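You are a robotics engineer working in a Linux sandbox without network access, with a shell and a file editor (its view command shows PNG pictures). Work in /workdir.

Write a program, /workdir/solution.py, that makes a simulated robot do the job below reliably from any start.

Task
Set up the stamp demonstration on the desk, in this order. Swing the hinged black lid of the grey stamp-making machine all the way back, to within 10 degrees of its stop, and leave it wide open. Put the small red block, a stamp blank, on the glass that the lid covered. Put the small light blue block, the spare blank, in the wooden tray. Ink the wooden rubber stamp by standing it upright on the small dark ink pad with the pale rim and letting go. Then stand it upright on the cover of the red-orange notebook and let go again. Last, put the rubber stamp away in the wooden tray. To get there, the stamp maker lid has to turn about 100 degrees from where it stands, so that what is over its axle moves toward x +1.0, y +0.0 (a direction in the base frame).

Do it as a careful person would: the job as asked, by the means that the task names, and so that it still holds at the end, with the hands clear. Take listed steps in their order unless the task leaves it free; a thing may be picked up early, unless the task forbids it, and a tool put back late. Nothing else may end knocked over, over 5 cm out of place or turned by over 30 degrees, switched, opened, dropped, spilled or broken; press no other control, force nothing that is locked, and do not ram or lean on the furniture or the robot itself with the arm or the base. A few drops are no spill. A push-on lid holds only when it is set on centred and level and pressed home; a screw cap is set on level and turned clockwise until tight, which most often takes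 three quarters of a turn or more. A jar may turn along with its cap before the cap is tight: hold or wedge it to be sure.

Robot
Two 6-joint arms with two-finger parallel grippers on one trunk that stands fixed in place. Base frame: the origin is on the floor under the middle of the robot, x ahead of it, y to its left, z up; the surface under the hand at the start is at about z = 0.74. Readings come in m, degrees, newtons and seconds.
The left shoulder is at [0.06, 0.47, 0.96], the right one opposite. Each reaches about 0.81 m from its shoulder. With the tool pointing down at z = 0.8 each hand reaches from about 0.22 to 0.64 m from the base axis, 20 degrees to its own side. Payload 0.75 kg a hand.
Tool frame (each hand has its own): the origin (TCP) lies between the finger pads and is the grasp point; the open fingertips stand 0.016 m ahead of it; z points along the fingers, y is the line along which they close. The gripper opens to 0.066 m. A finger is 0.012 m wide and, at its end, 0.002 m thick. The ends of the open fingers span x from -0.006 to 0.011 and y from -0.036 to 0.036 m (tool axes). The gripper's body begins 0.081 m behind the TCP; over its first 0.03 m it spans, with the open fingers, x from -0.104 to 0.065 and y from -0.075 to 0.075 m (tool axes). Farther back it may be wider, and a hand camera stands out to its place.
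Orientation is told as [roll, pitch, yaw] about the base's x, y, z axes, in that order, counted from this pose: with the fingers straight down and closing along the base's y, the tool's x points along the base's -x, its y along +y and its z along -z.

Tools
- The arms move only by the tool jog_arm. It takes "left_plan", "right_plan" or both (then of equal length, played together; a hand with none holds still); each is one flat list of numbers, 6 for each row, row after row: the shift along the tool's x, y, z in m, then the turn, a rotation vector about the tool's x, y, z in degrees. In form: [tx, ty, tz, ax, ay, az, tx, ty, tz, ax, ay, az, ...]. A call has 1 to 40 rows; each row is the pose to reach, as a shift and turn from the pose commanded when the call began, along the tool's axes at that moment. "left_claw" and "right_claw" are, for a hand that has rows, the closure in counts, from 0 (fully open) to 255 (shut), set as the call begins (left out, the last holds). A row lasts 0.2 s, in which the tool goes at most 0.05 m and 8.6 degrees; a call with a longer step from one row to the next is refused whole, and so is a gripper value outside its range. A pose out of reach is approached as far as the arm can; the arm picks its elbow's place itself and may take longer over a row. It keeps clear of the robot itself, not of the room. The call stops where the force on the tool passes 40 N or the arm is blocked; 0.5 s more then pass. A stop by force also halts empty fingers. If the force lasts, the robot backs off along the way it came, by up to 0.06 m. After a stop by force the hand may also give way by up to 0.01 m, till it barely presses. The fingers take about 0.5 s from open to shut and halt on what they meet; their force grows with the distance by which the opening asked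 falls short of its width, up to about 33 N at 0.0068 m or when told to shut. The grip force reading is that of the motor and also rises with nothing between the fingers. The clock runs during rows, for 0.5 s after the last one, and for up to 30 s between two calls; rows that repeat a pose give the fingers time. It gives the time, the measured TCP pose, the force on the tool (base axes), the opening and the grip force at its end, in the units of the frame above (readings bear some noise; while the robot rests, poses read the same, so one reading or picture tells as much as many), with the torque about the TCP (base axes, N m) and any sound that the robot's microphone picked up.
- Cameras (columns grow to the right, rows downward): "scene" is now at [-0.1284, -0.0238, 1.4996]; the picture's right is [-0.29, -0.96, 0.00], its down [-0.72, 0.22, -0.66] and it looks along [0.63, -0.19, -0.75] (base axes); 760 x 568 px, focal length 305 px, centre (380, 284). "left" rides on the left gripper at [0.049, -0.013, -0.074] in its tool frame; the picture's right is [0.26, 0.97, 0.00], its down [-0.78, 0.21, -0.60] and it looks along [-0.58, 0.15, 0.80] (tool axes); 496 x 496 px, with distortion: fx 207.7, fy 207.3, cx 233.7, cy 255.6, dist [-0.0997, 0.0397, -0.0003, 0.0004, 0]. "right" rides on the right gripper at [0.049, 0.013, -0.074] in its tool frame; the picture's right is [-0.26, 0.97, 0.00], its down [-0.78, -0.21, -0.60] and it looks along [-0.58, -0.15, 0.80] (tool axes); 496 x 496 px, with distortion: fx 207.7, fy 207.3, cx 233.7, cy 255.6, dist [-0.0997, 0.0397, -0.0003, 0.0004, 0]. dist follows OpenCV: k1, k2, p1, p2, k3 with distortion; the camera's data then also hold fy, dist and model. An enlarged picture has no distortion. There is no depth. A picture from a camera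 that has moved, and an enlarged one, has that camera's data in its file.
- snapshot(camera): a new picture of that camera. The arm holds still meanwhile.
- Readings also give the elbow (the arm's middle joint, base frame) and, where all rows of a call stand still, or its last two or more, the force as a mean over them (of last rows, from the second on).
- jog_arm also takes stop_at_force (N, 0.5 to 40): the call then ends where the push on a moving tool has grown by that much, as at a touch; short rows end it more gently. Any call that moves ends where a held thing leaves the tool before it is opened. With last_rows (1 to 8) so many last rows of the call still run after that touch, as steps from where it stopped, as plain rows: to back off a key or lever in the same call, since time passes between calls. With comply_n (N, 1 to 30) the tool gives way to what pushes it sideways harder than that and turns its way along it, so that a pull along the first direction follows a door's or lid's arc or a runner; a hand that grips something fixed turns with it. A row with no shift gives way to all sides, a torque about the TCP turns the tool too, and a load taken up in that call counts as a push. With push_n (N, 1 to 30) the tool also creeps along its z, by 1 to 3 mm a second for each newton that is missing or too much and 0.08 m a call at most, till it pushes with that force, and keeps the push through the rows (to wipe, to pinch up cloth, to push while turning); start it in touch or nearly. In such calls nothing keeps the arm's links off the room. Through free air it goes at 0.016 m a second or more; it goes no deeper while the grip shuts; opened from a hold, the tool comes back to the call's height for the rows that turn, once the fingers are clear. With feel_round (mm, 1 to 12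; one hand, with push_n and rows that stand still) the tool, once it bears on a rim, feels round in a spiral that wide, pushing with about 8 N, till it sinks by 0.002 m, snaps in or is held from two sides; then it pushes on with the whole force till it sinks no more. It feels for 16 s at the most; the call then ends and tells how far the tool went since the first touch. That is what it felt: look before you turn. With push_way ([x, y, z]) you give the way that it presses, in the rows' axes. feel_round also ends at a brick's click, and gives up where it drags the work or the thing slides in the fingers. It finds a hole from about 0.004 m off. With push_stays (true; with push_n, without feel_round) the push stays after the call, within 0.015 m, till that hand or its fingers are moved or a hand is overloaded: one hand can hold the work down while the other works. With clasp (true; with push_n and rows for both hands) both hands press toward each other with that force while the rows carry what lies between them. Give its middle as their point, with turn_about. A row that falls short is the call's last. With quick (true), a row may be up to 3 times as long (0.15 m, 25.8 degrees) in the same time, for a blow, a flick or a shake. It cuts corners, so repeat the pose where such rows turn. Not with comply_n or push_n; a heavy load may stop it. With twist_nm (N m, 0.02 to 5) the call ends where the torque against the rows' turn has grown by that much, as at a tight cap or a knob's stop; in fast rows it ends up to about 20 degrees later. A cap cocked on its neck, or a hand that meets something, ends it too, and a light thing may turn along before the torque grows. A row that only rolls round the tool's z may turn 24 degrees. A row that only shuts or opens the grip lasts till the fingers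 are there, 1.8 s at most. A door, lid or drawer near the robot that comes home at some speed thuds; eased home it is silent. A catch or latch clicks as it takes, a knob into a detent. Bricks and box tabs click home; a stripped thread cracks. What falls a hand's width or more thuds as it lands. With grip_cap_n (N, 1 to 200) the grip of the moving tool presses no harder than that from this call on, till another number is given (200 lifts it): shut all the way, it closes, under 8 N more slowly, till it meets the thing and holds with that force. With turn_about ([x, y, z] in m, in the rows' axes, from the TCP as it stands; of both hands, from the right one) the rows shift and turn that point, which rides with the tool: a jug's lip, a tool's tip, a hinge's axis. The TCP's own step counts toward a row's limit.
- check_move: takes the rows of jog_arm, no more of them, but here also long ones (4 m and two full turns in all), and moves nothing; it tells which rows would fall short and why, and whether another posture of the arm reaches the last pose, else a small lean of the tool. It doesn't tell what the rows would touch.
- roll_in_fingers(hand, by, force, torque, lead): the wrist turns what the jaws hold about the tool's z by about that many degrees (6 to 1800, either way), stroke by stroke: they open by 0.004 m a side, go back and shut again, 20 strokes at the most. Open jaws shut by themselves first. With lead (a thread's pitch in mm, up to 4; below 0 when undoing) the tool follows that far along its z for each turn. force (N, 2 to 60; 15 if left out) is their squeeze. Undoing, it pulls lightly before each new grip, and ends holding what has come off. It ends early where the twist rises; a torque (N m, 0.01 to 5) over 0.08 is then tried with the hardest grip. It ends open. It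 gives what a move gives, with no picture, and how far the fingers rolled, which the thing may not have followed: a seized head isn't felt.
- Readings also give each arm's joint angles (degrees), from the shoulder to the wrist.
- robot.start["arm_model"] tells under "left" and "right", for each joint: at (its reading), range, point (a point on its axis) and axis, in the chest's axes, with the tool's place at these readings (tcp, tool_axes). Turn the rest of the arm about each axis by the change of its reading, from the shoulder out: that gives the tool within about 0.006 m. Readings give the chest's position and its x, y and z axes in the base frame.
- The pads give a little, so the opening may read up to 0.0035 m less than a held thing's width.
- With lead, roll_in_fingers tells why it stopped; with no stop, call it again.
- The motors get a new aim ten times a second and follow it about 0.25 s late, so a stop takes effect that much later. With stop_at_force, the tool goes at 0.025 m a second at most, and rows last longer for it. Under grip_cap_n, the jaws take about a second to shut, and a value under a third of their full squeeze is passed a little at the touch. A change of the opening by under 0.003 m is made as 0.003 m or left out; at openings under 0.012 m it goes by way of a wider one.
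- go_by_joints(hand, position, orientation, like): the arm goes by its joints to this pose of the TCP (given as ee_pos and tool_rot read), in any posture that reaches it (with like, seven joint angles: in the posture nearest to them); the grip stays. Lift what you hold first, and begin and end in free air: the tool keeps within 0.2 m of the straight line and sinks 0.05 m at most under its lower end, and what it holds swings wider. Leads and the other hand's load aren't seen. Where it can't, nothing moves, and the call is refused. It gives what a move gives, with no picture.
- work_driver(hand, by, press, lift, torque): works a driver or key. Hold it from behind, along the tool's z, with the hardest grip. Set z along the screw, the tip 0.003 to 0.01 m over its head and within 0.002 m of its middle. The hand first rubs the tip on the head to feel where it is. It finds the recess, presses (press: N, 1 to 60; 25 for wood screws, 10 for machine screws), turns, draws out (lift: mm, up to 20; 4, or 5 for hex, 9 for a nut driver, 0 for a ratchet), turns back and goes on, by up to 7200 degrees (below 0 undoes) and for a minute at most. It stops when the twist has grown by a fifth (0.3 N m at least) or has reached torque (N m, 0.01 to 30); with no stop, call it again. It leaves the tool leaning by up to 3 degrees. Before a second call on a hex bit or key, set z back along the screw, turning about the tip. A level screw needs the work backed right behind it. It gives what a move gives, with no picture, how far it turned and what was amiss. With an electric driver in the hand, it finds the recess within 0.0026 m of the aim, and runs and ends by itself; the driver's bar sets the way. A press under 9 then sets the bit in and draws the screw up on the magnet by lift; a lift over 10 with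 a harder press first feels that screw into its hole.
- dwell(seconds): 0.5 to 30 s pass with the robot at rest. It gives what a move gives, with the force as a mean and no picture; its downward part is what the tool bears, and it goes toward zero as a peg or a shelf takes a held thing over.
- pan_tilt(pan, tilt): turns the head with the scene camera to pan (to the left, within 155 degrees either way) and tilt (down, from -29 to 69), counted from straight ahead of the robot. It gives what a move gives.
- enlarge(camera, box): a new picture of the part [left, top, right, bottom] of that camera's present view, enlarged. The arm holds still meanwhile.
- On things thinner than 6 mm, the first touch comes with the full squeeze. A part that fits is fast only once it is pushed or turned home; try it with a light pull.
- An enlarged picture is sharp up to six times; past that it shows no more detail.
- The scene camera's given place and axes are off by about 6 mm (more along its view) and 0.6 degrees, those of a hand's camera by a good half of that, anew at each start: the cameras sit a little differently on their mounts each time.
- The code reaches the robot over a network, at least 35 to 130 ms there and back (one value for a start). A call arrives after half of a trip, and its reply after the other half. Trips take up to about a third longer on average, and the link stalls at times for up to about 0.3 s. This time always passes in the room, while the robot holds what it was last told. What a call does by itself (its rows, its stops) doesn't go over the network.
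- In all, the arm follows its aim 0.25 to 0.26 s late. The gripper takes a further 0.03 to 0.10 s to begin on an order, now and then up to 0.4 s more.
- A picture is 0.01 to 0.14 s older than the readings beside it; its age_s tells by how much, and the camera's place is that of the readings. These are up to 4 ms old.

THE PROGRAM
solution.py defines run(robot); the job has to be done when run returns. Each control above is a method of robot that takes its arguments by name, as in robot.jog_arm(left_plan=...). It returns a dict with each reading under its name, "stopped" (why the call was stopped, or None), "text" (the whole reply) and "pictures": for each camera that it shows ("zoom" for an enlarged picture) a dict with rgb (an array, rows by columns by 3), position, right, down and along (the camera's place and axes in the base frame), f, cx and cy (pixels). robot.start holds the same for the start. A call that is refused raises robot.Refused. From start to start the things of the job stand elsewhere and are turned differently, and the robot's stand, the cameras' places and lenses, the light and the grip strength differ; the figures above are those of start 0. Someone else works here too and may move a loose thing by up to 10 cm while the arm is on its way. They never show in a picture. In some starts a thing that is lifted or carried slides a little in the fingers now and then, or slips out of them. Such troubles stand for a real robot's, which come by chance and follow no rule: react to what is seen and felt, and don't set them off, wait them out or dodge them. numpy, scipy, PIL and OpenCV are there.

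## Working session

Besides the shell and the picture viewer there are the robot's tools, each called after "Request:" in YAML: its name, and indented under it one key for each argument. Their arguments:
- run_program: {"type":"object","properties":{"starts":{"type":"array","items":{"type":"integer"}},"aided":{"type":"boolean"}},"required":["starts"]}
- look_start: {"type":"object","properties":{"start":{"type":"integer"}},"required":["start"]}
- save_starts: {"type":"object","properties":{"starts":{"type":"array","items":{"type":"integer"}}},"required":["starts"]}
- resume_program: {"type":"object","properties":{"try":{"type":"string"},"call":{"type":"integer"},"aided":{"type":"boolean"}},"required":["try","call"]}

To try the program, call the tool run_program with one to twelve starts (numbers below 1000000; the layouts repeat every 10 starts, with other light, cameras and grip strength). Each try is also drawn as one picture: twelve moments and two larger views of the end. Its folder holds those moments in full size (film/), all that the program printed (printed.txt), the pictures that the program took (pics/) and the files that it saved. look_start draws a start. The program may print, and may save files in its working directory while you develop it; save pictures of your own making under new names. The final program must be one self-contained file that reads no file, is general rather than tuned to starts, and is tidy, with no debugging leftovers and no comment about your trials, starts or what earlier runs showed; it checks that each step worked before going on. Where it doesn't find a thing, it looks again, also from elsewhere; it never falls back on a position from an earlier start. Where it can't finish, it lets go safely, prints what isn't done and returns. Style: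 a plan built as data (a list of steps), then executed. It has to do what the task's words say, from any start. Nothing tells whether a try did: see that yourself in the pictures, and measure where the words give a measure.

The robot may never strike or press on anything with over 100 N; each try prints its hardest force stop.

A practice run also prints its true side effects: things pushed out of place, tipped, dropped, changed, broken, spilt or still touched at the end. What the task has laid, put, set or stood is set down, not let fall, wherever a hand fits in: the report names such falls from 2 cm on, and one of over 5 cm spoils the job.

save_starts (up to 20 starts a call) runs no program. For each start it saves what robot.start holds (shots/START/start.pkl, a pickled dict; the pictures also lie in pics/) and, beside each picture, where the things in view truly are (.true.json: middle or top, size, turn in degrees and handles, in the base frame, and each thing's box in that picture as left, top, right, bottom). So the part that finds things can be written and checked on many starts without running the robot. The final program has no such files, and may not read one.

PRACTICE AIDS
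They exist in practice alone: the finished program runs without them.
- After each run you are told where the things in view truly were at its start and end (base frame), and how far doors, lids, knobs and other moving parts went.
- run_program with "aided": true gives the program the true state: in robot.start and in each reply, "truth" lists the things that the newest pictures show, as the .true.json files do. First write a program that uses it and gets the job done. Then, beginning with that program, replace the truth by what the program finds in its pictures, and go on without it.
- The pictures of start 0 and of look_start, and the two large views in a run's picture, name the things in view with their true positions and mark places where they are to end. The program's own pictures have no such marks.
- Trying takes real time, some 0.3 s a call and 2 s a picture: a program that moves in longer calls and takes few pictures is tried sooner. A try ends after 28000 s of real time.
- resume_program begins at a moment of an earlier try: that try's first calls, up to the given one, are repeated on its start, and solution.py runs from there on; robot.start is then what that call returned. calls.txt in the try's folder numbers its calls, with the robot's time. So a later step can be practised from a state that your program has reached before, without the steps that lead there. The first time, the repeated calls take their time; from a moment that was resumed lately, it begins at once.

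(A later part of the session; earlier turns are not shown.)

```bash
cd /workdir; ls; ls runs | tail -20; cat runs/025_start456/log.txt | head -150
```

```text
dev
pics
runs
shots
solution.py
src
start0
tmp
023_start5005
023_start5006
023_start5007
023_start5008
023_start5009
023_start5013
023_start5016
024_start5005
025_start450
025_start451
025_start452
025_start453
025_start454
025_start455
025_start456
025_start457
025_start458
025_start459
025_start465
025_start467
      r t=2.5 n=9 p=[ 0.32  -0.471  1.099] lag=[ 2.  -0.5 -3.4] 1.0 gap=0.066 q=[ -1. -18. 102.   1.  97.  -1.] 
  [0] scene () 2.9s note*:0.96/0.4/1 tray*:- stam*:0.83/1.0/2 red *:0.90/1.0/1 rubb*:0.96/1.0/1 blue*:- ink *:0.87/1.0/0/c0.81
         notebook: true [0.274, -0.268, 0.744] yaw -68.0 tilt 0 foot 0.74 err [-9.2  5.4  0. ] 0 tilt~0
         red blank: true [0.45, -0.461, 0.759] yaw 47.0 tilt 0 foot 0.74 err [-9.1  6.2 -0. ] 0 tilt~0
         rubber stamp: true [0.426, -0.327, 0.777] yaw -118.0 tilt 0 foot 0.74 err [-8.8  5.3 -0. ] -0 tilt~0
         ink pad: true [0.383, -0.051, 0.747] yaw 153.0 tilt 0 foot 0.74 err [-8.2  4.  -0. ] 0 tilt~0
  [1] scene () 0.7s stam:0.84/0.8/0 ink :0.87/1.0/0/c0.81 note*:- tray*:0.83/1.0/1 blue*:-
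         ink pad: true [0.383, -0.051, 0.747] yaw 153.0 tilt 0 foot 0.74 err [-7.7  3.2 -0. ] 0 tilt~0
         tray: true [0.532, 0.189, 0.752] yaw 4.0 tilt 0 foot 0.74 err [-6.2  4.3  0. ] 0 tilt~0
  [2] scene () 0.4s note:0.94/0.7/2 stam:0.87/0.7/1 red :0.95/0.9/1 rubb:0.95/1.0/0 ink :0.88/1.0/0/c0.80 note*:- blue*:-
         notebook: true [0.274, -0.268, 0.744] yaw -68.0 tilt 0 foot 0.74 err [-8.2  4.4  0.2] 0 tilt~0
         red blank: true [0.45, -0.461, 0.759] yaw 47.0 tilt 0 foot 0.74 err [-7.5  4.9 -0.1] 0 tilt~0
         rubber stamp: true [0.426, -0.327, 0.777] yaw -118.0 tilt 0 foot 0.74 err [-7.7  4.3 -0. ] -0 tilt~0
         ink pad: true [0.383, -0.051, 0.747] yaw 153.0 tilt 0 foot 0.74 err [-7.6  3.3 -0.1] 0 tilt~0
  [3] scene () 0.3s tray:0.76/0.8/0 stam:0.84/0.4/1 ink :0.92/1.0/0/c0.82 note*:- blue*:-
         ink pad: true [0.383, -0.051, 0.747] yaw 153.0 tilt 0 foot 0.74 err [-7.7  3.3 -0.1] 1 tilt~1
         tray: true [0.532, 0.189, 0.752] yaw 4.0 tilt 0 foot 0.74 err [-6.   4.4  0. ] 0 tilt~0
  [4] scene ('stamp maker',) 0.3s stam:0.83/1.0/0 rubb:0.94/0.7/0 ink :0.88/1.0/0/c0.81 note*:- blue*:-
         rubber stamp: true [0.426, -0.327, 0.777] yaw -118.0 tilt 0 foot 0.74 err [-7.6  3.9 -0. ] -0 tilt~1
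         ink pad: true [0.383, -0.051, 0.747] yaw 153.0 tilt 0 foot 0.74 err [-7.7  3.2 -0.2] 1 tilt~1
      l t=11.2 n=22 p=[0.36  0.101 0.949] lag=[-0.7  3.5 -4.4] 1.0 gap=0.066 q=[-51.  26.  75.   1.  81.  -0.] 
  [5] left () 0.3s tray:0.93/0.6/3 stam:0.87/0.7/3 ink :0.61/0.3/1/c0.57 note*:- blue*:-
         ink pad: true [0.383, -0.051, 0.747] yaw 153.0 tilt 0 foot 0.74 err [-6.5  2.3 -0.4] 0 tilt~1
         tray: true [0.532, 0.189, 0.752] yaw 4.0 tilt 0 foot 0.74 err [-4.9  2.2  0.2] -0 tilt~0
      l t=16.2 n=20 p=[0.321 0.468 1.103] lag=[ 5.1 -1.5 -1.5] 0.1 gap=0.066 q=[ -0. -19. 101.  -0.  97.  -0.] 
      r t=21.0 n=21 p=[ 0.329 -0.1    0.955] lag=[-0.5 -2.2  0.7] 0.5 gap=0.066 q=[54. 22. 80. -1. 79. 30.] 
  [6] right () 0.3s note:1.00/0.6/0 stam:0.89/0.5/1 rubb:0.95/1.0/1 ink :0.89/1.0/1/c0.68 blue*:0.69/1.0/1
         notebook: true [0.274, -0.268, 0.744] yaw -68.0 tilt 0 foot 0.74 err [-6.2  3.9 -0. ] 0 tilt~0
         rubber stamp: true [0.426, -0.327, 0.777] yaw -118.0 tilt 0 foot 0.74 err [-6.4  3.4  0.2] -1 tilt~1
         ink pad: true [0.383, -0.051, 0.747] yaw 153.0 tilt 0 foot 0.74 err [-6.   3.1 -0.6] 0 tilt~1
         blue blank: true [0.45, -0.461, 0.759] yaw 47.0 tilt 0 foot 0.74 err [-85.6 409.3  14.5] -71 tilt~0
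      r t=24.9 n=15 p=[ 0.443 -0.329  0.968] lag=[ 2.8  2.5 -9.1] 1.4 gap=0.066 q=[20. 11. 93.  0. 76. -1.] 
  [7] right () 0.4s note:1.00/0.3/0 red :0.97/1.0/1 rubb:0.99/1.0/1 blue:0.47/0.5/14 ink :0.87/0.6/1/c0.63 blue*:- blue*:-
         notebook: true [0.274, -0.268, 0.744] yaw -68.0 tilt 0 foot 0.74 err [-5.8  3.5  0. ] 0 tilt~0
         red blank: true [0.45, -0.461, 0.759] yaw 47.0 tilt 0 foot 0.74 err [-5.2  2.9 -0. ] 0 tilt~0
         rubber stamp: true [0.426, -0.327, 0.777] yaw -118.0 tilt 0 foot 0.74 err [-5.5  3.4  0.3] -0 tilt~1
         ink pad: true [0.383, -0.051, 0.747] yaw 153.0 tilt 0 foot 0.74 err [-5.6  2.8 -0.7] 1 tilt~1
done: find the things
   stroke right [24, 0, 16, 10]
      r t=27.0 n=2 p=[ 0.441 -0.331  0.967] lag=[ 2.   1.1 -9.8] 1.5 gap=0.034 q=[20. 11. 93.  0. 76. -1.] 
      r t=32.5 n=24 p=[ 0.431 -0.127  0.889] lag=[0.8 1.9 6.3] 0.5 gap=0.034 q=[ 61.  28. 111. -94.  53.  44.] 
  [8] right () 0.2s stam:0.82/0.4/5 blue*:-
      r t=34.1 n=4 p=[ 0.455 -0.13   0.877] lag=[-1.  -1.2  2. ] 0.2 gap=0.034 q=[ 58.  31. 108. -98.  51.  45.] 
      r t=35.2 n=3 p=[ 0.454 -0.129  0.878] lag=[ -0.8  -3.5 -12.1] 1.8 gap=0.034 q=[ 58.  31. 108. -96.  51.  44.] 
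  [9] right () 0.2s stam:0.79/0.4/1 blue*:-
      r t=37.5 n=6 p=[ 0.478 -0.128  0.872] lag=[-0.4 -1.3  1.7] 0.2 gap=0.034 q=[ 56.  33. 105. -99.  50.  45.] 
      r t=39.6 n=2 p=[ 0.478 -0.128  0.871] lag=[ 0.4 -1.   0.8] 0.3 gap=0.0099 q=[ 55.  34. 105. -99.  50.  45.] 
      r t=46.6 n=32 p=[ 0.619 -0.127  1.063] lag=[-4.   0.8  2.2] 0.3 gap=0.0071 q=[ 40.  28.  78. -84.  28.   5.] 
      r t=48.5 n=2 p=[ 0.619 -0.127  1.063] lag=[-4.   0.8  2.4] 0.3 gap=0.0221 q=[ 40.  28.  78. -84.  28.   5.] 
      r t=51.1 n=10 p=[ 0.546 -0.139  1.08 ] lag=[  4.    4.3 -16.8] 1.5 gap=0.0221 q=[ 45.  15.  94. -89.  32.  12.] 
      r t=58.6 n=34 p=[ 0.319 -0.47   1.1  ] lag=[ 3.   0.1 -3.2] 0.6 gap=0.0221 q=[ -1. -19. 102.   1.  97.  -1.] 
  [10] scene () 0.3s tray:0.92/0.3/3 stam:0.89/0.7/1 blue*:-
         tray: true [0.532, 0.189, 0.752] yaw 4.0 tilt 0 foot 0.74 err [-5.6  4.4  0.6] -1 tilt~0
lid scores [0.1  0.08 0.1  0.1  0.12 0.22 0.2  0.31 0.42 0.4  0.22] [0.44 0.42 0.44 0.42 0.42 0.4  0.4  0.4  0.37 0.34 0.28 0.26 0.24 0.23 0.28 0.3  0.22 0.22 0.21 0.23 0.23 0.24] best 83.0 0.6754200006276275 82.8
   stroke right [8, 0, 16, 10]
      r t=60.5 n=2 p=[ 0.318 -0.47   1.1  ] lag=[ 2.1  0.1 -3.1] 0.7 gap=0.0 q=[ -1. -19. 102.   1.  97.  -1.] 
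      r t=68.1 n=35 p=[ 0.523 -0.126  0.993] lag=[0.3 0.8 5.2] 0.5 gap=0.0 q=[  52.   27.   99. -107.   55.   38.] 
  [11] right () 0.3s tray:0.25/0.3/0 stam:1.00/0.2/1 blue*:-
      r t=70.6 n=8 p=[ 0.6   -0.129  0.983] lag=[-1.  -0.2  0.4] 0.4 gap=0.0 q=[  45.   36.   84. -108.   48.   34.] 
      r t=71.9 n=4 p=[ 0.599 -0.127  0.984] lag=[  1.7   1.5 -21. ] 2.2 gap=0.0 q=[  45.   36.   84. -109.   48.   35.] 
  [12] right () 0.2s blue*:-
      r t=73.7 n=5 p=[ 0.622 -0.128  0.987] lag=[-1.7  0.4  2.4] 0.3 gap=0.0 q=[  43.   39.   80. -108.   45.   32.] 
      r t=74.7 n=2 p=[ 0.623 -0.128  0.983] lag=[-1.6  0.5  1.4] 0.7 gap=0.0 q=[  43.   39.   79. -108.   45.   32.] 
      r t=77.8 n=13 p=[ 0.65  -0.129  0.98 ] lag=[ -2.6   2.9 -23.2] 2.1 gap=0.0 q=[  37.   38.   76. -103.   27.   25.] 
      r t=80.8 n=12 p=[ 0.538 -0.149  1.011] lag=[  2.9   2.4 -15.4] 1.7 gap=0.0 q=[  45.   19.  103. -108.   34.   35.] 
      r t=88.0 n=33 p=[ 0.319 -0.471  1.098] lag=[ 1.9 -0.7 -7.6] 1.1 gap=0.0 q=[ -1. -18. 102.   0.  97.  -1.] 
  [13] scene () 0.3s tray:0.91/0.3/0 stam:0.91/0.7/1 blue*:-
         tray: true [0.532, 0.189, 0.752] yaw 4.0 tilt 0 foot 0.74 err [-5.8  4.6  0.6] -1 tilt~0
lid scores [0.09 0.08 0.1  0.1  0.12 0.21 0.19 0.23 0.38 0.33 0.44] [0.3  0.27 0.28 0.29 0.3  0.31 0.33 0.35 0.38 0.41 0.47 0.55 0.67 0.59 0.47 0.46 0.44 0.47 0.46 0.43 0.41 0.39] best 96.0 0.6709373991403695 96.9
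done: swing the stamp maker's lid all the way back
  [14] scene ('stamp maker',) 0.5s stam:0.90/1.0/1 rubb:0.96/0.7/0 blue:0.15/1.0/5 ink :0.99/0.7/0/c0.91 blue*:- blue*:-
         rubber stamp: true [0.426, -0.327, 0.777] yaw -118.0 tilt 0 foot 0.74 err [-6.9  3.   0.3] -0 tilt~1
         ink pad: true [0.383, -0.051, 0.747] yaw 153.0 tilt 0 foot 0.74 err [-6.7  2.3 -0.8] 1 tilt~1
  [15] scene ('red blank',) 0.4s note:0.98/0.6/2 stam:0.90/0.3/1 red :0.98/1.0/1 rubb:0.98/1.0/0 blue*:-
         notebook: true [0.274, -0.268, 0.744] yaw -68.0 tilt 0 foot 0.74 err [-7.   3.2  0.6] 0 tilt~1
         red blank: true [0.45, -0.461, 0.759] yaw 47.0 tilt 0 foot 0.74 err [-5.8  3.  -0.3] 1 tilt~0
         rubber stamp: true [0.426, -0.327, 0.777] yaw -118.0 tilt 0 foot 0.74 err [-6.8  3.   0.3] -0 tilt~1
   way red blank direct 0.4372795084295203 right [None, np.float64(0.11464151758298097)]
      r t=91.6 n=2 p=[ 0.319 -0.471  1.098] lag=[ 2.  -0.7 -7.2] 1.0 gap=0.0658 q=[ -1. -19. 102.   0.  97.  -1.] 
      r t=94.6 n=12 p=[ 0.447 -0.45   0.831] lag=[-3.1  1.2  1.3] 0.8 gap=0.0658 q=[  9.  29.  97. -12.  71. -33.] 
  [16] right ('red blank',) 0.4s red :0.99/1.0/5 blue*:-
         red blank: true [0.45, -0.461, 0.759] yaw 47.0 tilt 0 foot 0.74 err [-4.   3.5  0.4] 1 tilt~0
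      r t=96.1 n=3 p=[ 0.452 -0.454  0.812] lag=[1.2 3.6 4.3] 0.8 gap=0.0658 q=[  9.  31.  97. -13.  68. -32.] 
      r t=97.1 n=2 p=[ 0.448 -0.454  0.809] lag=[1.6 3.  3.4] 0.7 gap=0.0658 q=[  9.  31.  98. -13.  68. -32.] 
  [17] right ('red blank',) 0.3s red :0.99/1.0/1 blue*:-
         red blank: true [0.45, -0.461, 0.759] yaw 47.0 tilt 0 foot 0.74 err [-3.6  3.7  0.5] 0 tilt~0
      r t=98.6 n=3 p=[ 0.449 -0.454  0.788] lag=[2.  4.1 4.1] 0.7 gap=0.0658 q=[  8.  34.  98. -13.  65. -32.] 
  [18] right ('red blank',) 0.8s red :0.99/1.0/0 blue*:-
         red blank: true [0.45, -0.461, 0.759] yaw 47.0 tilt 0 foot 0.74 err [-3.7  3.7  0.6] 0 tilt~0
      r t=100.1 n=3 p=[ 0.446 -0.457  0.765] lag=[2.5 4.4 3.3] 0.7 gap=0.0658 q=[  8.  37.  99. -14.  61. -31.] 
  [19] right ('red blank',) 0.2s red :0.98/1.0/1 blue*:-
         red blank: true [0.45, -0.461, 0.759] yaw 47.0 tilt 0 foot 0.74 err [-3.4  3.8  0.7] 0 tilt~0
      r t=102.0 n=2 p=[ 0.446 -0.457  0.764] lag=[2.4 4.  2.8] 0.8 gap=0.0329 q=[  8.  36.  99. -14.  61. -31.] 
  [20] right ('red blank',) 0.1s red :0.99/0.6/1 blue*:-
         red blank: true [0.448, -0.46, 0.759] yaw 47.0 tilt 0 foot 0.74 err [-3.3  3.2  0.5] -0 tilt~1
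      r t=104.1 n=7 p=[ 0.446 -0.455  0.8  ] lag=[ -6.7  -0.8 -14.8] 2.0 gap=0.0329 q=[  8.  32.  98. -13.  67. -32.] 
  [21] right ('red blank',) 0.2s red :0.98/0.6/0 blue*:-
         red blank: true [0.448, -0.458, 0.794] yaw 47.0 tilt 1 foot 0.775 err [-2.7  3.3  1.7] -0 tilt~1
   way red blank direct 0.22496820935216763 right [0]
      r t=113.1 n=40 p=[ 0.509 -0.215  0.915] lag=[-0.1 -1.9  0.4] 0.5 gap=0.0329 q=[  34.   28.   79.  -13.   63. -125.] 
      r t=115.7 n=10 p=[ 0.566 -0.127  0.897] lag=[-0.8 -2.4  0.2] 0.2 gap=0.0329 q=[  38.   48.   48.  -13.   71. -141.] 
  [22] right ('red blank', 'stamp maker') 0.4s tray:0.68/0.3/1 stam:0.95/0.6/3 red :0.99/0.5/1 blue:0.07/0.4/1 blue*:- blue*:-
         red blank: true [0.568, -0.132, 0.893] yaw -179.0 tilt 1 foot 0.873 err [-4.7  2.8 -1.4] -0 tilt~3
         tray: true [0.532, 0.189, 0.752] yaw 4.0 tilt 0 foot 0.74 err [-4.6  6.3  0.2] -0 tilt~0
      r t=117.3 n=3 p=[ 0.577 -0.123  0.888] lag=[-2.5 -2.1 -0.2] 0.6 gap=0.0329 q=[  38.   49.   48.  -14.   67. -138.] 
  [23] right ('red blank', 'stamp maker') 0.3s tray:0.60/0.2/0 stam:0.93/0.4/2 red :0.96/0.5/0 blue:0.00/0.7/0 blue*:- blue*:-
         red blank: true [0.581, -0.127, 0.884] yaw 179.0 tilt 2 foot 0.864 err [-5.7  2.3 -1.7] 1 tilt~1
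         tray: true [0.532, 0.189, 0.752] yaw 4.0 tilt 0 foot 0.74 err [-5.1  6.6  0.3] -0 tilt~0
      r t=118.8 n=3 p=[ 0.579 -0.123  0.874] lag=[ 0.2 -0.6  3.9] 0.3 gap=0.0329 q=[  38.   50.   49.  -15.   64. -138.] 
  [24] right ('red blank', 'stamp maker') 0.3s stam:0.93/0.4/1 red :0.95/0.5/0 blue:0.00/0.4/0 blue*:- blue*:-
         red blank: true [0.582, -0.127, 0.87] yaw -180.0 tilt 3 foot 0.849 err [-4.8  2.4 -2.6] 1 tilt~1
      r t=120.4 n=3 p=[ 0.577 -0.124  0.857] lag=[ -2.4  -3.3 -19.5] 2.1 gap=0.0329 q=[  38.   49.   54.  -17.   59. -135.] 
      r t=121.5 n=3 p=[ 0.577 -0.124  0.857] lag=[-0.9 -1.9 -2.8] 0.7 gap=0.0329 q=[  38.   49.   54.  -17.   59. -135.] 
      down -0.1 left -0.3
  [25] right ('red blank',) 0.3s stam:0.94/0.4/1 red :0.96/0.5/0 blue*:-
         red blank: true [0.581, -0.128, 0.853] yaw -180.0 tilt 4 foot 0.832 err [-4.9  2.8 -2. ] 1 tilt~1
RELEASE red bl h-0/-0 t4
      r t=123.9 n=4 p=[ 0.577 -0.124  0.857] lag=[-0.9 -2.1 -3.1] 0.6 gap=0.0517 q=[  38.   49.   54.  -17.   59. -135.] 
      r t=126.4 n=10 p=[ 0.566 -0.123  0.926] lag=[ -0.6  -2.  -26.6] 2.5 gap=0.0517 q=[  39.   44.   50.  -16.   69. -138.] 
  [26] right ('red blank',) 0.5s note:1.00/0.3/0 tray:1.00/0.3/1 stam:0.93/0.6/2 red :0.96/1.0/3 blue:0.14/1.0/3 ink :0.53/0.3/1/c0.34 blue*:- blue*:-
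         notebook: true [0.274, -0.268, 0.744] yaw -68.0 tilt 0 foot 0.74 err [-3.5  4.4  0.5] 0 tilt~1
         red blank: true [0.582, -0.127, 0.851] yaw -180.0 tilt 0 foot 0.832 err [-3.6  4.  -0.3] 1 tilt~0
         tray: true [0.532, 0.189, 0.752] yaw 4.0 tilt 0 foot 0.74 err [-4.4  6.   0.6] -0 tilt~1
  [27] scene ('stamp maker', 'red blank') 0.5s tray:0.69/0.3/1 stam:0.91/0.9/1 red :0.94/0.6/1 rubb:0.93/1.0/0 blue:0.59/0.3/14 ink :0.77/0.2/0/c0.60 blue*:-
         red blank: true [0.582, -0.127, 0.851] yaw -180.0 tilt 0 foot 0.832 err [-3.1  4.1 -0.1] 1 tilt~0
         rubber stamp: true [0.426, -0.327, 0.777] yaw -118.0 tilt 0 foot 0.74 err [-2.9  4.5  0.3] -0 tilt~1
         ink pad: true [0.383, -0.051, 0.747] yaw 153.0 tilt 0 foot 0.74 err [-3.8  3.5 -0.8] 1 tilt~1
         tray: true [0.532, 0.189, 0.752] yaw 4.0 tilt 0 foot 0.74 err [-3.8  6.2  1.1] -0 tilt~1
         blue blank: true [0.582, -0.127, 0.851] yaw -180.0 tilt 0 foot 0.832 err [-217.9   84.6  -78.7] -24 tilt~1
done: put the red blank on the glass
  [28] scene ('tray',) 0.4s tray:0.75/1.0/6 stam:0.91/0.3/0 blue:0.55/0.7/9 ink :0.96/0.4/0/c0.86 blue*:-
         ink pad: true [0.383, -0.051, 0.747] yaw 153.0 tilt 0 foot 0.74 err [-3.8  3.4 -0.8] 1 tilt~1
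         tray: true [0.532, 0.189, 0.752] yaw 4.0 tilt 0 foot 0.74 err [-4.1  5.   0.4] 0 tilt~0
  [29] scene ('blue blank',) 0.6s note:0.97/0.5/0 tray:0.78/0.8/1 stam:0.96/0.7/1 red :0.99/0.2/0 rubb:0.98/0.4/0 blue:0.47/1.0/1 ink :0.93/0.7/0/c0.86 blue*:- blue*:-
         notebook: true [0.274, -0.268, 0.744] yaw -68.0 tilt 0 foot 0.74 err [-3.7  4.3  1.1] 0 tilt~1
         red blank: true [0.582, -0.127, 0.851] yaw -180.0 tilt 0 foot 0.832 err [-3.   4.1 -0. ] 1 tilt~0
         rubber stamp: true [0.426, -0.327, 0.777] yaw -118.0 tilt 0 foot 0.74 err [-3.   4.4  0.3] -0 tilt~1
         ink pad: true [0.383, -0.051, 0.747] yaw 153.0 tilt 0 foot 0.74 err [-3.7  3.3 -0.9] 1 tilt~1
         tray: true [0.532, 0.189, 0.752] yaw 4.0 tilt 0 foot 0.74 err [-4.1  4.6  0.4] 0 tilt~0
         blue blank: true [0.582, -0.127, 0.851] yaw -180.0 tilt 0 foot 0.832 err [-218.    84.5  -78.7] -24 tilt~1
      r t=137.2 n=40 p=[ 0.417 -0.401  1.086] lag=[ 4.9  2.4 -6.7] 0.8 gap=0.0517 q=[ 14.  -3.  89.  -5.  88. -49.] 
      r t=142.0 n=21 p=[ 0.319 -0.471  1.099] lag=[ 2.5 -0.6 -3.8] 0.5 gap=0.0517 q=[ -1. -19. 102.   1.  97.  -0.] 
  [30] scene ('blue blank',) 1.9s note:0.94/0.5/0 tray:0.79/0.8/0 stam:0.96/0.7/1 red :0.99/0.2/0 rubb:0.93/0.4/0 blue:0.47/1.0/1 ink :0.90/0.7/0/c0.85 blue*:- blue*:-
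         notebook: true [0.274, -0.268, 0.744] yaw -68.0 tilt 0 foot 0.74 err [-3.7  4.4  1.4] 0 tilt~2
         rubber stamp: true [0.426, -0.327, 0.777] yaw -118.0 tilt 0 foot 0.74 err [-2.9  4.3  0.3] -0 tilt~1
         ink pad: true [0.383, -0.051, 0.747] yaw 153.0 tilt 0 foot 0.74 err [-3.6  3.3 -1.1] 1 tilt~1
         tray: true [0.532, 0.189, 0.752] yaw 4.0 tilt 0 foot 0.74 err [-4.1  4.5  0.4] 0 tilt~0
         blue blank: true [0.582, -0.127, 0.851] yaw -180.0 tilt 0 foot 0.832 err [-218.    84.4  -78.7] -24 tilt~1
      r t=147.5 n=21 p=[ 0.33  -0.099  0.956] lag=[-0.4 -1.7  2.4] 0.3 gap=0.0517 q=[54. 22. 80. -1. 79. 31.] 
  [31] right ('blue blank',) 0.5s note:1.00/0.6/1 stam:0.92/0.5/0 red :0.98/0.8/0 rubb:0.92/1.0/2 blue:0.17/0.8/1 blue~:0.77/0.9/1 ink :0.91/0.9/1/c0.70 blue*:-
```

```bash
cd /workdir; cat src/c_world.py
```

```text
# ----------------------------------------------------------------------------- what is known

def variances(shifts, turns):
    """A covariance for a nudge, from its spread in metres and in degrees."""
    return np.diag(np.r_[np.broadcast_to(shifts, 3), np.radians(np.broadcast_to(turns, 3))] ** 2)


HEAD_ERROR = variances((0.004, 0.004, 0.007), 0.5)
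MOUNT_ERROR = variances(0.0025, 0.35)
JOINT_ERROR = np.diag(np.radians([1.5, 1.5, 1.5, 3.5, 2.0, 2.0]) ** 2)
HAND_PLAY = variances(0.002, 0.5)
IN_FINGERS = variances((0.003, 0.0015, 0.003), (3, 7, 3))
SURE = 0.82  # until a thing has been seen with this merit, each picture is searched for a better fit


def on_surface(pose, shifts, degrees, lean=0.3):
    """The covariance of a thing that rests on a level surface, in its own axes."""
    axes = np.kron(np.eye(2), pose[:3, :3])
    return axes.T @ variances((shifts, shifts, 0.0003 + 0.0003 * lean), (lean, lean, degrees)) @ axes


def has_moved(before, now):
    step = step_between(before, now)
    return np.linalg.norm(step[:3]) > 0.015 or np.linalg.norm(step[3:]) > np.radians(15)


def lies_over(top, half, point):
    return (np.abs(carry(invert(top), point[None])[0, :2]) < half).all()


def in_good_view(view, screen, name, place):
    """Whether a thing at that place is near enough, and seen steeply enough, to be judged."""
    ray = screen.camera[:3, 3] - place
    far = np.linalg.norm(ray)
    return far / view.focal < 0.0022 and ray[2] / far > THINGS[name].least_slant


def convincing(thing, fit):
    """Whether a fit is good enough to take it for a thing whose place was not known."""
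    if fit is None or fit.share < 0.35 or fit.surprise > 20:
        return False
    if thing.coloured:
        return fit.support > 0.68 + 0.35 * (1 - fit.share)
    return fit.framed > 0.85 and fit.support > 0.75 and fit.clearness > 0.62


def rating(fit, pose):
    """A fit's merit; other things being equal, a thing is taken to stand upright."""
    return fit.merit - 0.04 * (pose[2, 2] < 0.5)


def in_fingers(pose):
    """The covariance, in its own axes, of a thing that may have slid from that pose in the tool."""
    axes = np.kron(np.eye(2), pose[:3, :3].T)
    axes[:3, 3:] = pose[:3, :3].T @ np.cross(np.eye(3), pose[:3, 3]).T
    return axes @ IN_FINGERS @ axes.T


class World:
    """The things' poses and the errors of arms and cameras, kept in one Kalman filter.

    Each entry of the state has six numbers: joint offsets (radians) or a nudge of a pose.
    A held thing's pose is kept in the frame of the tool that holds it.
    """

    def __init__(self, robot):
        self.robot, self.readings = robot, robot.start
        errors = {"scene": HEAD_ERROR}
        for side in SHOULDERS:
            errors.update({side: MOUNT_ERROR, f"{side} joints": JOINT_ERROR, f"{side} play": HAND_PLAY})
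        self.slot = {key: slice(6 * i, 6 * i + 6) for i, key in enumerate([*errors, *THINGS])}
        self.state = np.zeros(6 * len(self.slot))
        self.spread = np.zeros((len(self.state), len(self.state)))
        for key, error in errors.items():
            self.forget(key, error)
        self.poses, self.holder, self.lid = {}, {}, 0.0
        self.evidence = {}  # the merit of the best fit that speaks for each pose
        self.lost = {}  # where things were last seen that may have fallen since
        self.set_down = set()  # the things that were let go on purpose when last held
        self.failures = []  # tool poses at which picking up or setting down went wrong
        self.head = View(robot.start["pictures"]["scene"])
        self.last_look = {side: self.read_tool(side) for side in SHOULDERS}
        self.mounts = {side: invert(self.read_tool(side)) @ View(robot.start["pictures"][side]).read_pose
                       for side in SHOULDERS}

    def forget(self, key, spread):
        slot = self.slot[key]
        self.spread[slot, :] = self.spread[:, slot] = self.state[slot] = 0
        self.spread[slot, slot] = spread

    def loosen(self, key, spread):
        self.spread[self.slot[key], self.slot[key]] += spread

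    # the arms

    def read_tool(self, side):
        pose = shift(*self.readings[f"{side}_ee_pos"])
        pose[:3, :3] = Rotation.from_euler("xyz", self.readings[f"{side}_tool_rot"], degrees=True).as_matrix()
        return pose @ POINTING_DOWN

    def true_tool(self, side, reading, state):
        joints = joints_for(side, reading) + np.degrees(state[self.slot[f"{side} joints"]])
        return links(side, joints)[1] @ nudge(state[self.slot[f"{side} play"]])

    def tool(self, side):
        return self.true_tool(side, self.read_tool(side), self.state)

    def read_joints_for(self, side, tools):
        """What the arm's joints read when its tool truly has these poses."""
        joints = joints_for(side, tools @ invert(nudge(self.state[self.slot[f"{side} play"]])))
        return joints - np.degrees(self.state[self.slot[f"{side} joints"]])

    def arm_balls(self, side):
        tool = self.tool(side)
        fingers = finger_balls(self.readings[f"{side}_finger_gap"])
        fingers = np.vstack([fingers, fingers * (0, 1, 1, 1)]) + (0, 0, 0, 0.002)
        elbow = links(side, joints_for(side, tool))[0]
        return [np.c_[carry(pose, balls[:, :3]), balls[:, 3]]
                for pose, balls in ((tool, fingers), (tool, HAND_BALLS), (elbow, FOREARM_BALLS))]

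    # the things

    def pose(self, name):
        return self.tool(self.holder[name]) @ self.poses[name] if name in self.holder else self.poses[name]

    def stance(self, name):
        return THINGS[name].stance(self.pose(name))

    def held_by(self, side):
        return next((name for name, holder in self.holder.items() if holder == side), None)

    def take_hold(self, name, side):
        self.poses[name] = invert(self.tool(side)) @ self.poses[name]
        self.holder[name] = side
        self.lost.pop(name, None)
        self.set_down.discard(name)
        self.forget(name, in_fingers(self.poses[name]))

    def let_go(self, name):
        """The thing is taken to settle on whatever lies under it."""
        rest = THINGS[name].rest_near(self.pose(name))
        foot = self.pose(name) @ invert(rest)
        del self.holder[name]
        self.set_down.add(name)
        heading = np.degrees(np.arctan2(foot[1, 0], foot[0, 0]))
        self.poses[name] = shift(*foot[:2, 3], self.level_under(name, foot[:3, 3])) @ turn("z", heading) @ rest
        self.forget(name, on_surface(self.poses[name], 0.004, 6))
        self.evidence[name] = SURE

    def lose(self, name):
        self.lost[name] = np.r_[self.pose(name)[:2, 3], DESK + 0.02]
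        self.holder.pop(name, None)
        del self.poses[name], self.evidence[name]

    def may_have_fallen(self, name):
        return name in self.lost and isinstance(THINGS[name], Portable)

    def layout(self):
        return {name: pose for name, pose in self.poses.items() if name not in self.holder}

    def confirm(self, layout):
        """Make sure that the things are still as they were when a move was planned."""
        for name, pose in self.layout().items():
            if name not in layout or has_moved(layout[name], pose):
                raise Trouble(f"the {name} has been moved")

    def lid_pose(self, angle):
        return self.poses["stamp maker"] @ HINGE @ turn("y", angle) @ invert(HINGE)

    def solids(self, *but):
        solids = [solid.at(self.pose(name)) for name in self.poses if name not in but
                  for solid in THINGS[name].solids]
        if "stamp maker" in self.poses and "lid" not in but:
            solids += [solid.at(self.lid_pose(self.lid)) for solid in LID_SOLIDS + [LID_HANDLE]]
        return solids

    def obstacles(self, name, pose):
        """The solids around a thing at that pose, and those that lie no higher than its foot."""
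        foot = THINGS[name].corners(pose)[:, 2].min()
        around, below = [ROBOT_BOARD], [DESK_SOLID]
        for solid in self.solids(name):
            (below if solid.corners()[:, 2].max() < foot + 0.004 else around).append(solid)
        return around, below

    def tops(self, but):
        """(pose, half size) of the level tops of the things, the highest first."""
        return [(self.poses[name] @ pose, half) for name, pose, half in TOPS if name in self.poses and name != but]

    def surfaces(self, name):
        """The tops on which the thing may rest."""
        desk = [(shift(z=DESK), np.array([np.inf, np.inf]))]
        return self.tops(name) + desk if isinstance(THINGS[name], Portable) else desk

    def level_under(self, name, point):
        return next(top[2, 3] for top, half in self.surfaces(name) if lies_over(top, half, point))

    def patches(self, name):
        if name != "stamp maker":
            return THINGS[name].patches
        return THINGS[name].patches + (LID_FRONT if self.lid == 0 else [GLASS_PATCH])

    # looking

    def look(self, side, *wanted):
        """Look with a hand's camera."""
        return self.observe(side, View(self.robot.snapshot(camera=side)["pictures"][side]), wanted)

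    def close_up(self, point, half):
        """An enlarged picture of the head's camera that shows this much around a point."""
        seen = carry(invert(self.head.read_pose), np.array([point]))[0]
        size = np.array(self.head.valid.shape[::-1])
        reach = np.minimum(self.head.focal * half / seen[2] * size / size[1], size / 2)
        middle = np.clip(self.head.pixels(seen), reach, size - reach)
        box = np.r_[middle - reach, middle + reach].round().astype(int).tolist()
        return View(self.robot.enlarge(camera="scene", box=box)["pictures"]["zoom"])

    def glance(self, point, *wanted, half=0.2):
        """Look at a place with the head's camera."""
        return self.observe("scene", self.close_up(point, half), wanted)

    def measure_lid(self):
        """Find the angle at which the lid's outline lies best on the head's picture."""
        view = self.close_up((self.poses["stamp maker"] @ HINGE)[:3, 3], 0.23)
        self.observe("scene", view)
        screen = self.screen("scene", view, "lid")
        angles, scores = np.arange(0.0, LID_STOP + 6), []
        for angle in angles:
            pose = invert(screen.camera) @ self.lid_pose(angle)
            patches = LID_PATCHES + (LID_FRONT if angle < 45 else [])
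            outline = Outline.of(view, pose, patches, screen, count=200)
            pixels = view.pixels(carry(pose, outline.points))
            scores.append(outline.best_shift(view, pixels, 1)[0] if outline.usable() else 0)
        print("lid scores", np.round(scores[::10], 2), np.round(scores[84:], 2), "best", angles[np.argmax(scores)], max(scores), self.truth_lid())  # DEV
        if max(scores) < 0.3:
            raise Trouble("the lid is not to be seen")
        self.lid = angles[np.argmax(scores)]
        return self.lid

    def camera_pose(self, camera, view, state):
        error = nudge(state[self.slot[camera]])
        if camera == "scene":
            return view.read_pose @ error
        mount = self.mounts[camera]
        return self.true_tool(camera, view.read_pose @ invert(mount), state) @ mount @ error

    def screen(self, camera, view, name):
        own = () if name == "stamp maker" else (name,)
        solids = [solid for solid in [ROBOT_BOARD.at(shift(0.004))] + self.solids(*own) if solid.opaque]
        balls = [part for side in SHOULDERS for part in self.arm_balls(side)[:1 if side == camera else 3]]
        return Screen(self.camera_pose(camera, view, self.state), solids, np.vstack(balls))

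    def expect(self, camera, view, name, pose):
        """The thing's pose in the camera's frame, and how that changes with the state."""
        def seen(state):
            own = pose @ nudge(state[self.slot[name]])
            if self.holder.get(name) == camera:
                return invert(self.mounts[camera] @ nudge(state[self.slot[camera]])) @ own
            if name in self.holder:
                own = self.true_tool(self.holder[name], self.read_tool(self.holder[name]), state) @ own
            return invert(self.camera_pose(camera, view, state)) @ own

        expected, slopes = seen(self.state), np.zeros((6, len(self.state)))
        for key, slot in self.slot.items():
            if key == name or key.split()[0] in (camera, self.holder.get(name)):
                for i in range(slot.start, slot.stop):
                    state = self.state.copy()
                    state[i] += 1e-5
                    slopes[:, i] = step_between(expected, seen(state)) / 1e-5
        return expected, slopes

    def learn(self, slopes, expected_spread, fit):
        gain = self.spread @ slopes.T @ np.linalg.inv(expected_spread)
        self.state += gain @ fit.step
        self.spread -= gain @ (expected_spread - fit.spread) @ gain.T
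        for name in self.poses:
            self.poses[name] = self.poses[name] @ nudge(self.state[self.slot[name]])
            self.state[self.slot[name]] = 0

    def fit(self, view, screen, name, expected, spread, aligned=False):
        """Fit a thing's outline.  Against the tray's wood, less of the wooden stamp's has to show."""
        fit = fit_outline(view, expected, spread, self.patches(name), screen, aligned)
        if fit and name == "rubber stamp" and "tray" in self.poses:
            if lies_over(self.poses["tray"], TRAY_INSIDE + 0.015, (screen.camera @ expected)[:3, 3]):
                fit.support **= 0.7
        return fit

    def track(self, camera, view, name):
        """Refine a thing's pose.  True if it is there, False if it is not, None if that does not show."""
        screen = self.screen(camera, view, name)
        if not Outline.of(view, invert(screen.camera) @ self.pose(name), self.patches(name), screen).usable():
            return None
        if not in_good_view(view, screen, name, self.pose(name)[:3, 3]):
            return None
        expected, slopes = self.expect(camera, view, name, self.poses[name])
        spread = slopes @ self.spread @ slopes.T + variances(0.0004, 0.3)
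        fit = self.fit(view, screen, name, expected, spread)
        self.note(camera, view, name, expected, fit)  # DEV
        if fit is None:
            return None
        movable = name != "stamp maker"
        trust = fit.support if fit.surprise < (14 if movable else 30) else 0
        if movable and trust < 0.8:
            pose = self.poses[name]
            slack = 8 * in_fingers(pose) if name in self.holder else on_surface(pose, 0.02, 8)
            refit = self.fit(view, screen, name, expected, spread + slack)
            if convincing(THINGS[name], refit) and refit.support > trust + 0.12:
                self.note(camera, view, name + " (refit)", expected, refit)  # DEV
                self.loosen(name, slack)
                fit, spread, trust, self.evidence[name] = refit, spread + slack, refit.support, 0
        if self.may_have_fallen(name) and fit.merit < 0.93:
            if self.search(camera, view, name, self.poses[name][:3, 3], rating(fit, self.poses[name]) + 0.03):
                return True
        if trust > 0.55:
            self.learn(slopes, spread, fit)
            self.evidence[name] = max(self.evidence[name], fit.merit)
            return True
        return False if trust < 0.3 and fit.share > 0.4 else None

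    def stances(self, name):
        """The turns in which a thing may be found on a level top."""
        upright, *others = THINGS[name].rests()
        stances = [turn("z", angle) @ upright for angle in range(0, THINGS[name].symmetry, 12)]
        if name in self.lost:
            stances += [turn("z", angle) @ rest for rest in others for angle in range(0, 360, 15)]
        return stances

    def guesses_by_colour(self, view, screen, name, plausible):
        """Poses at which the picture may show the thing, the likeliest first."""
        eye, to_camera = screen.camera[:3, 3], invert(screen.camera)
        patch = THINGS[name].patches[0]
        mark = np.vstack(patch.hulls)
        size, middle = np.ptp(mark, axis=0)[:2].mean(), (mark.min(0) + mark.max(0)) / 2
        places = []
        for blob in blobs(view, screen, patch.colour, size, DESK + middle[2]):
            for top, half in self.surfaces(name):
                spot = eye + (blob - eye) * (top[2, 3] + middle[2] - eye[2]) / (blob - eye)[2]
                if lies_over(top, half, spot):
                    places += [(spot - eye, top[2, 3])] if plausible(spot) else []
                    break
        guesses = []
        for (ray, level), stance in itertools.product(places[:5], self.stances(name)):
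            pose = moved(stance, level * UP)
            centre = carry(pose, middle[None])[0]
            pose = moved(pose, eye + ray * (centre[2] - eye[2]) / ray[2] - centre)
            outline = Outline.of(view, to_camera @ pose, self.patches(name), screen, count=36)
            if outline.usable():
                pixels = view.pixels(carry(to_camera @ pose, outline.points))
                score, offset = outline.best_shift(view, pixels, 0.3 * size * view.focal / np.linalg.norm(ray))
                aside = screen.camera[:3, :2] @ offset / view.focal * (ray @ screen.camera[:3, 2])
                aside -= (ray + aside) * aside[2] / (ray + aside)[2]
                guesses.append((score * outline.share ** 0.3, moved(pose, aside)))
        guesses = [pose for score, pose in sorted(guesses, key=lambda guess: -guess[0]) if score > 0.25]
        return guesses[:18 if name in self.lost else 6]

    def guesses_by_rim(self, view, screen, name, plausible):
        """Poses on the bare desk at which the picture may show the thing's pale rim."""
        corner = THINGS[name].patches[0].hulls[0].max(0)
        return [pose @ shift(z=-corner[2]) for pose in pale_frames(view, screen, corner[:2], DESK + corner[2])
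                if plausible(pose[:3, 3])
                and not any(lies_over(top, half + 0.02, pose[:3, 3]) for top, half in self.tops(name))][:14]

    def search(self, camera, view, name, near=None, merit=0.0):
        """Look all over the picture, or near a point, for a fit of more than that merit; True if there is one."""
        thing, screen, best = THINGS[name], self.screen(camera, view, name), None
        lean = 7 if self.may_have_fallen(name) else 0.3

        def plausible(spot):
            return (in_good_view(view, screen, name, spot)
                    and (near is None or np.linalg.norm((spot - near)[:2]) < 0.16)
                    and all(solid.gap_to(spot) > 0 for solid in screen.solids))

        guesses = self.guesses_by_colour if thing.coloured else self.guesses_by_rim
        for pose in guesses(view, screen, name, plausible):
            expected, slopes = self.expect(camera, view, name, pose)
            loose, others = on_surface(pose, 0.02, 10, lean), slopes.copy()
            others[:, self.slot[name]] = 0
            spread = others @ self.spread @ others.T + loose + variances(0.0004, 0.3)
            fit = self.fit(view, screen, name, expected, spread, aligned=True)
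            if convincing(thing, fit) and rating(fit, pose) > merit:
                merit, best = rating(fit, pose), (pose, loose, slopes, spread, fit)
        self.note(camera, view, name + " (search)", best and self.expect(camera, view, name, best[0])[0], best and best[4])  # DEV
        if best is None:
            return False
        self.poses[name], loose, slopes, spread, fit = best
        self.evidence[name] = fit.merit
        self.forget(name, loose)
        self.learn(slopes, spread, fit)
        return True

    def observe(self, camera, view, wanted=()):
        """Bring all that the picture shows up to date; gives what track gave for each thing."""
        if camera in SHOULDERS:
            self.allow_play(camera)
        found = {}
        for name in THINGS:
            if name in self.holder:
                self.loosen(name, 0.1 * in_fingers(self.poses[name]))
            elif name in self.poses and name != "stamp maker":
                self.loosen(name, on_surface(self.poses[name], 0.0005, 0.5))
        for name in sorted(self.poses, key=SURE_FIRST.index):
            found[name] = self.track(camera, view, name)
        for name in SURE_FIRST:
            if name in self.holder:
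                continue
            evidence = self.evidence.get(name, 0)
            if evidence < SURE:
                found[name] = self.search(camera, view, name, merit=evidence + 0.03) or found.get(name)
            missed = not found[name] if name in wanted else found[name] is False and name != "stamp maker"
            if missed and name in self.poses:
                found[name] = self.search(camera, view, name, self.poses[name][:3, 3]) or found[name]
        return found

    def allow_play(self, side):
        """The farther an arm has gone since its last look, the less its play is known."""
        step = step_between(self.last_look[side], self.read_tool(side))
        self.last_look[side] = self.read_tool(side)
        kept = np.exp(-0.05 - np.linalg.norm(step[:3]) / 0.15 - np.linalg.norm(step[3:]) / 0.7)
        slot = self.slot[f"{side} play"]
        self.state[slot] *= kept
        self.spread[slot, :] *= kept
        self.spread[:, slot] *= kept
        self.loosen(f"{side} play", (1 - kept**2) * HAND_PLAY)
```

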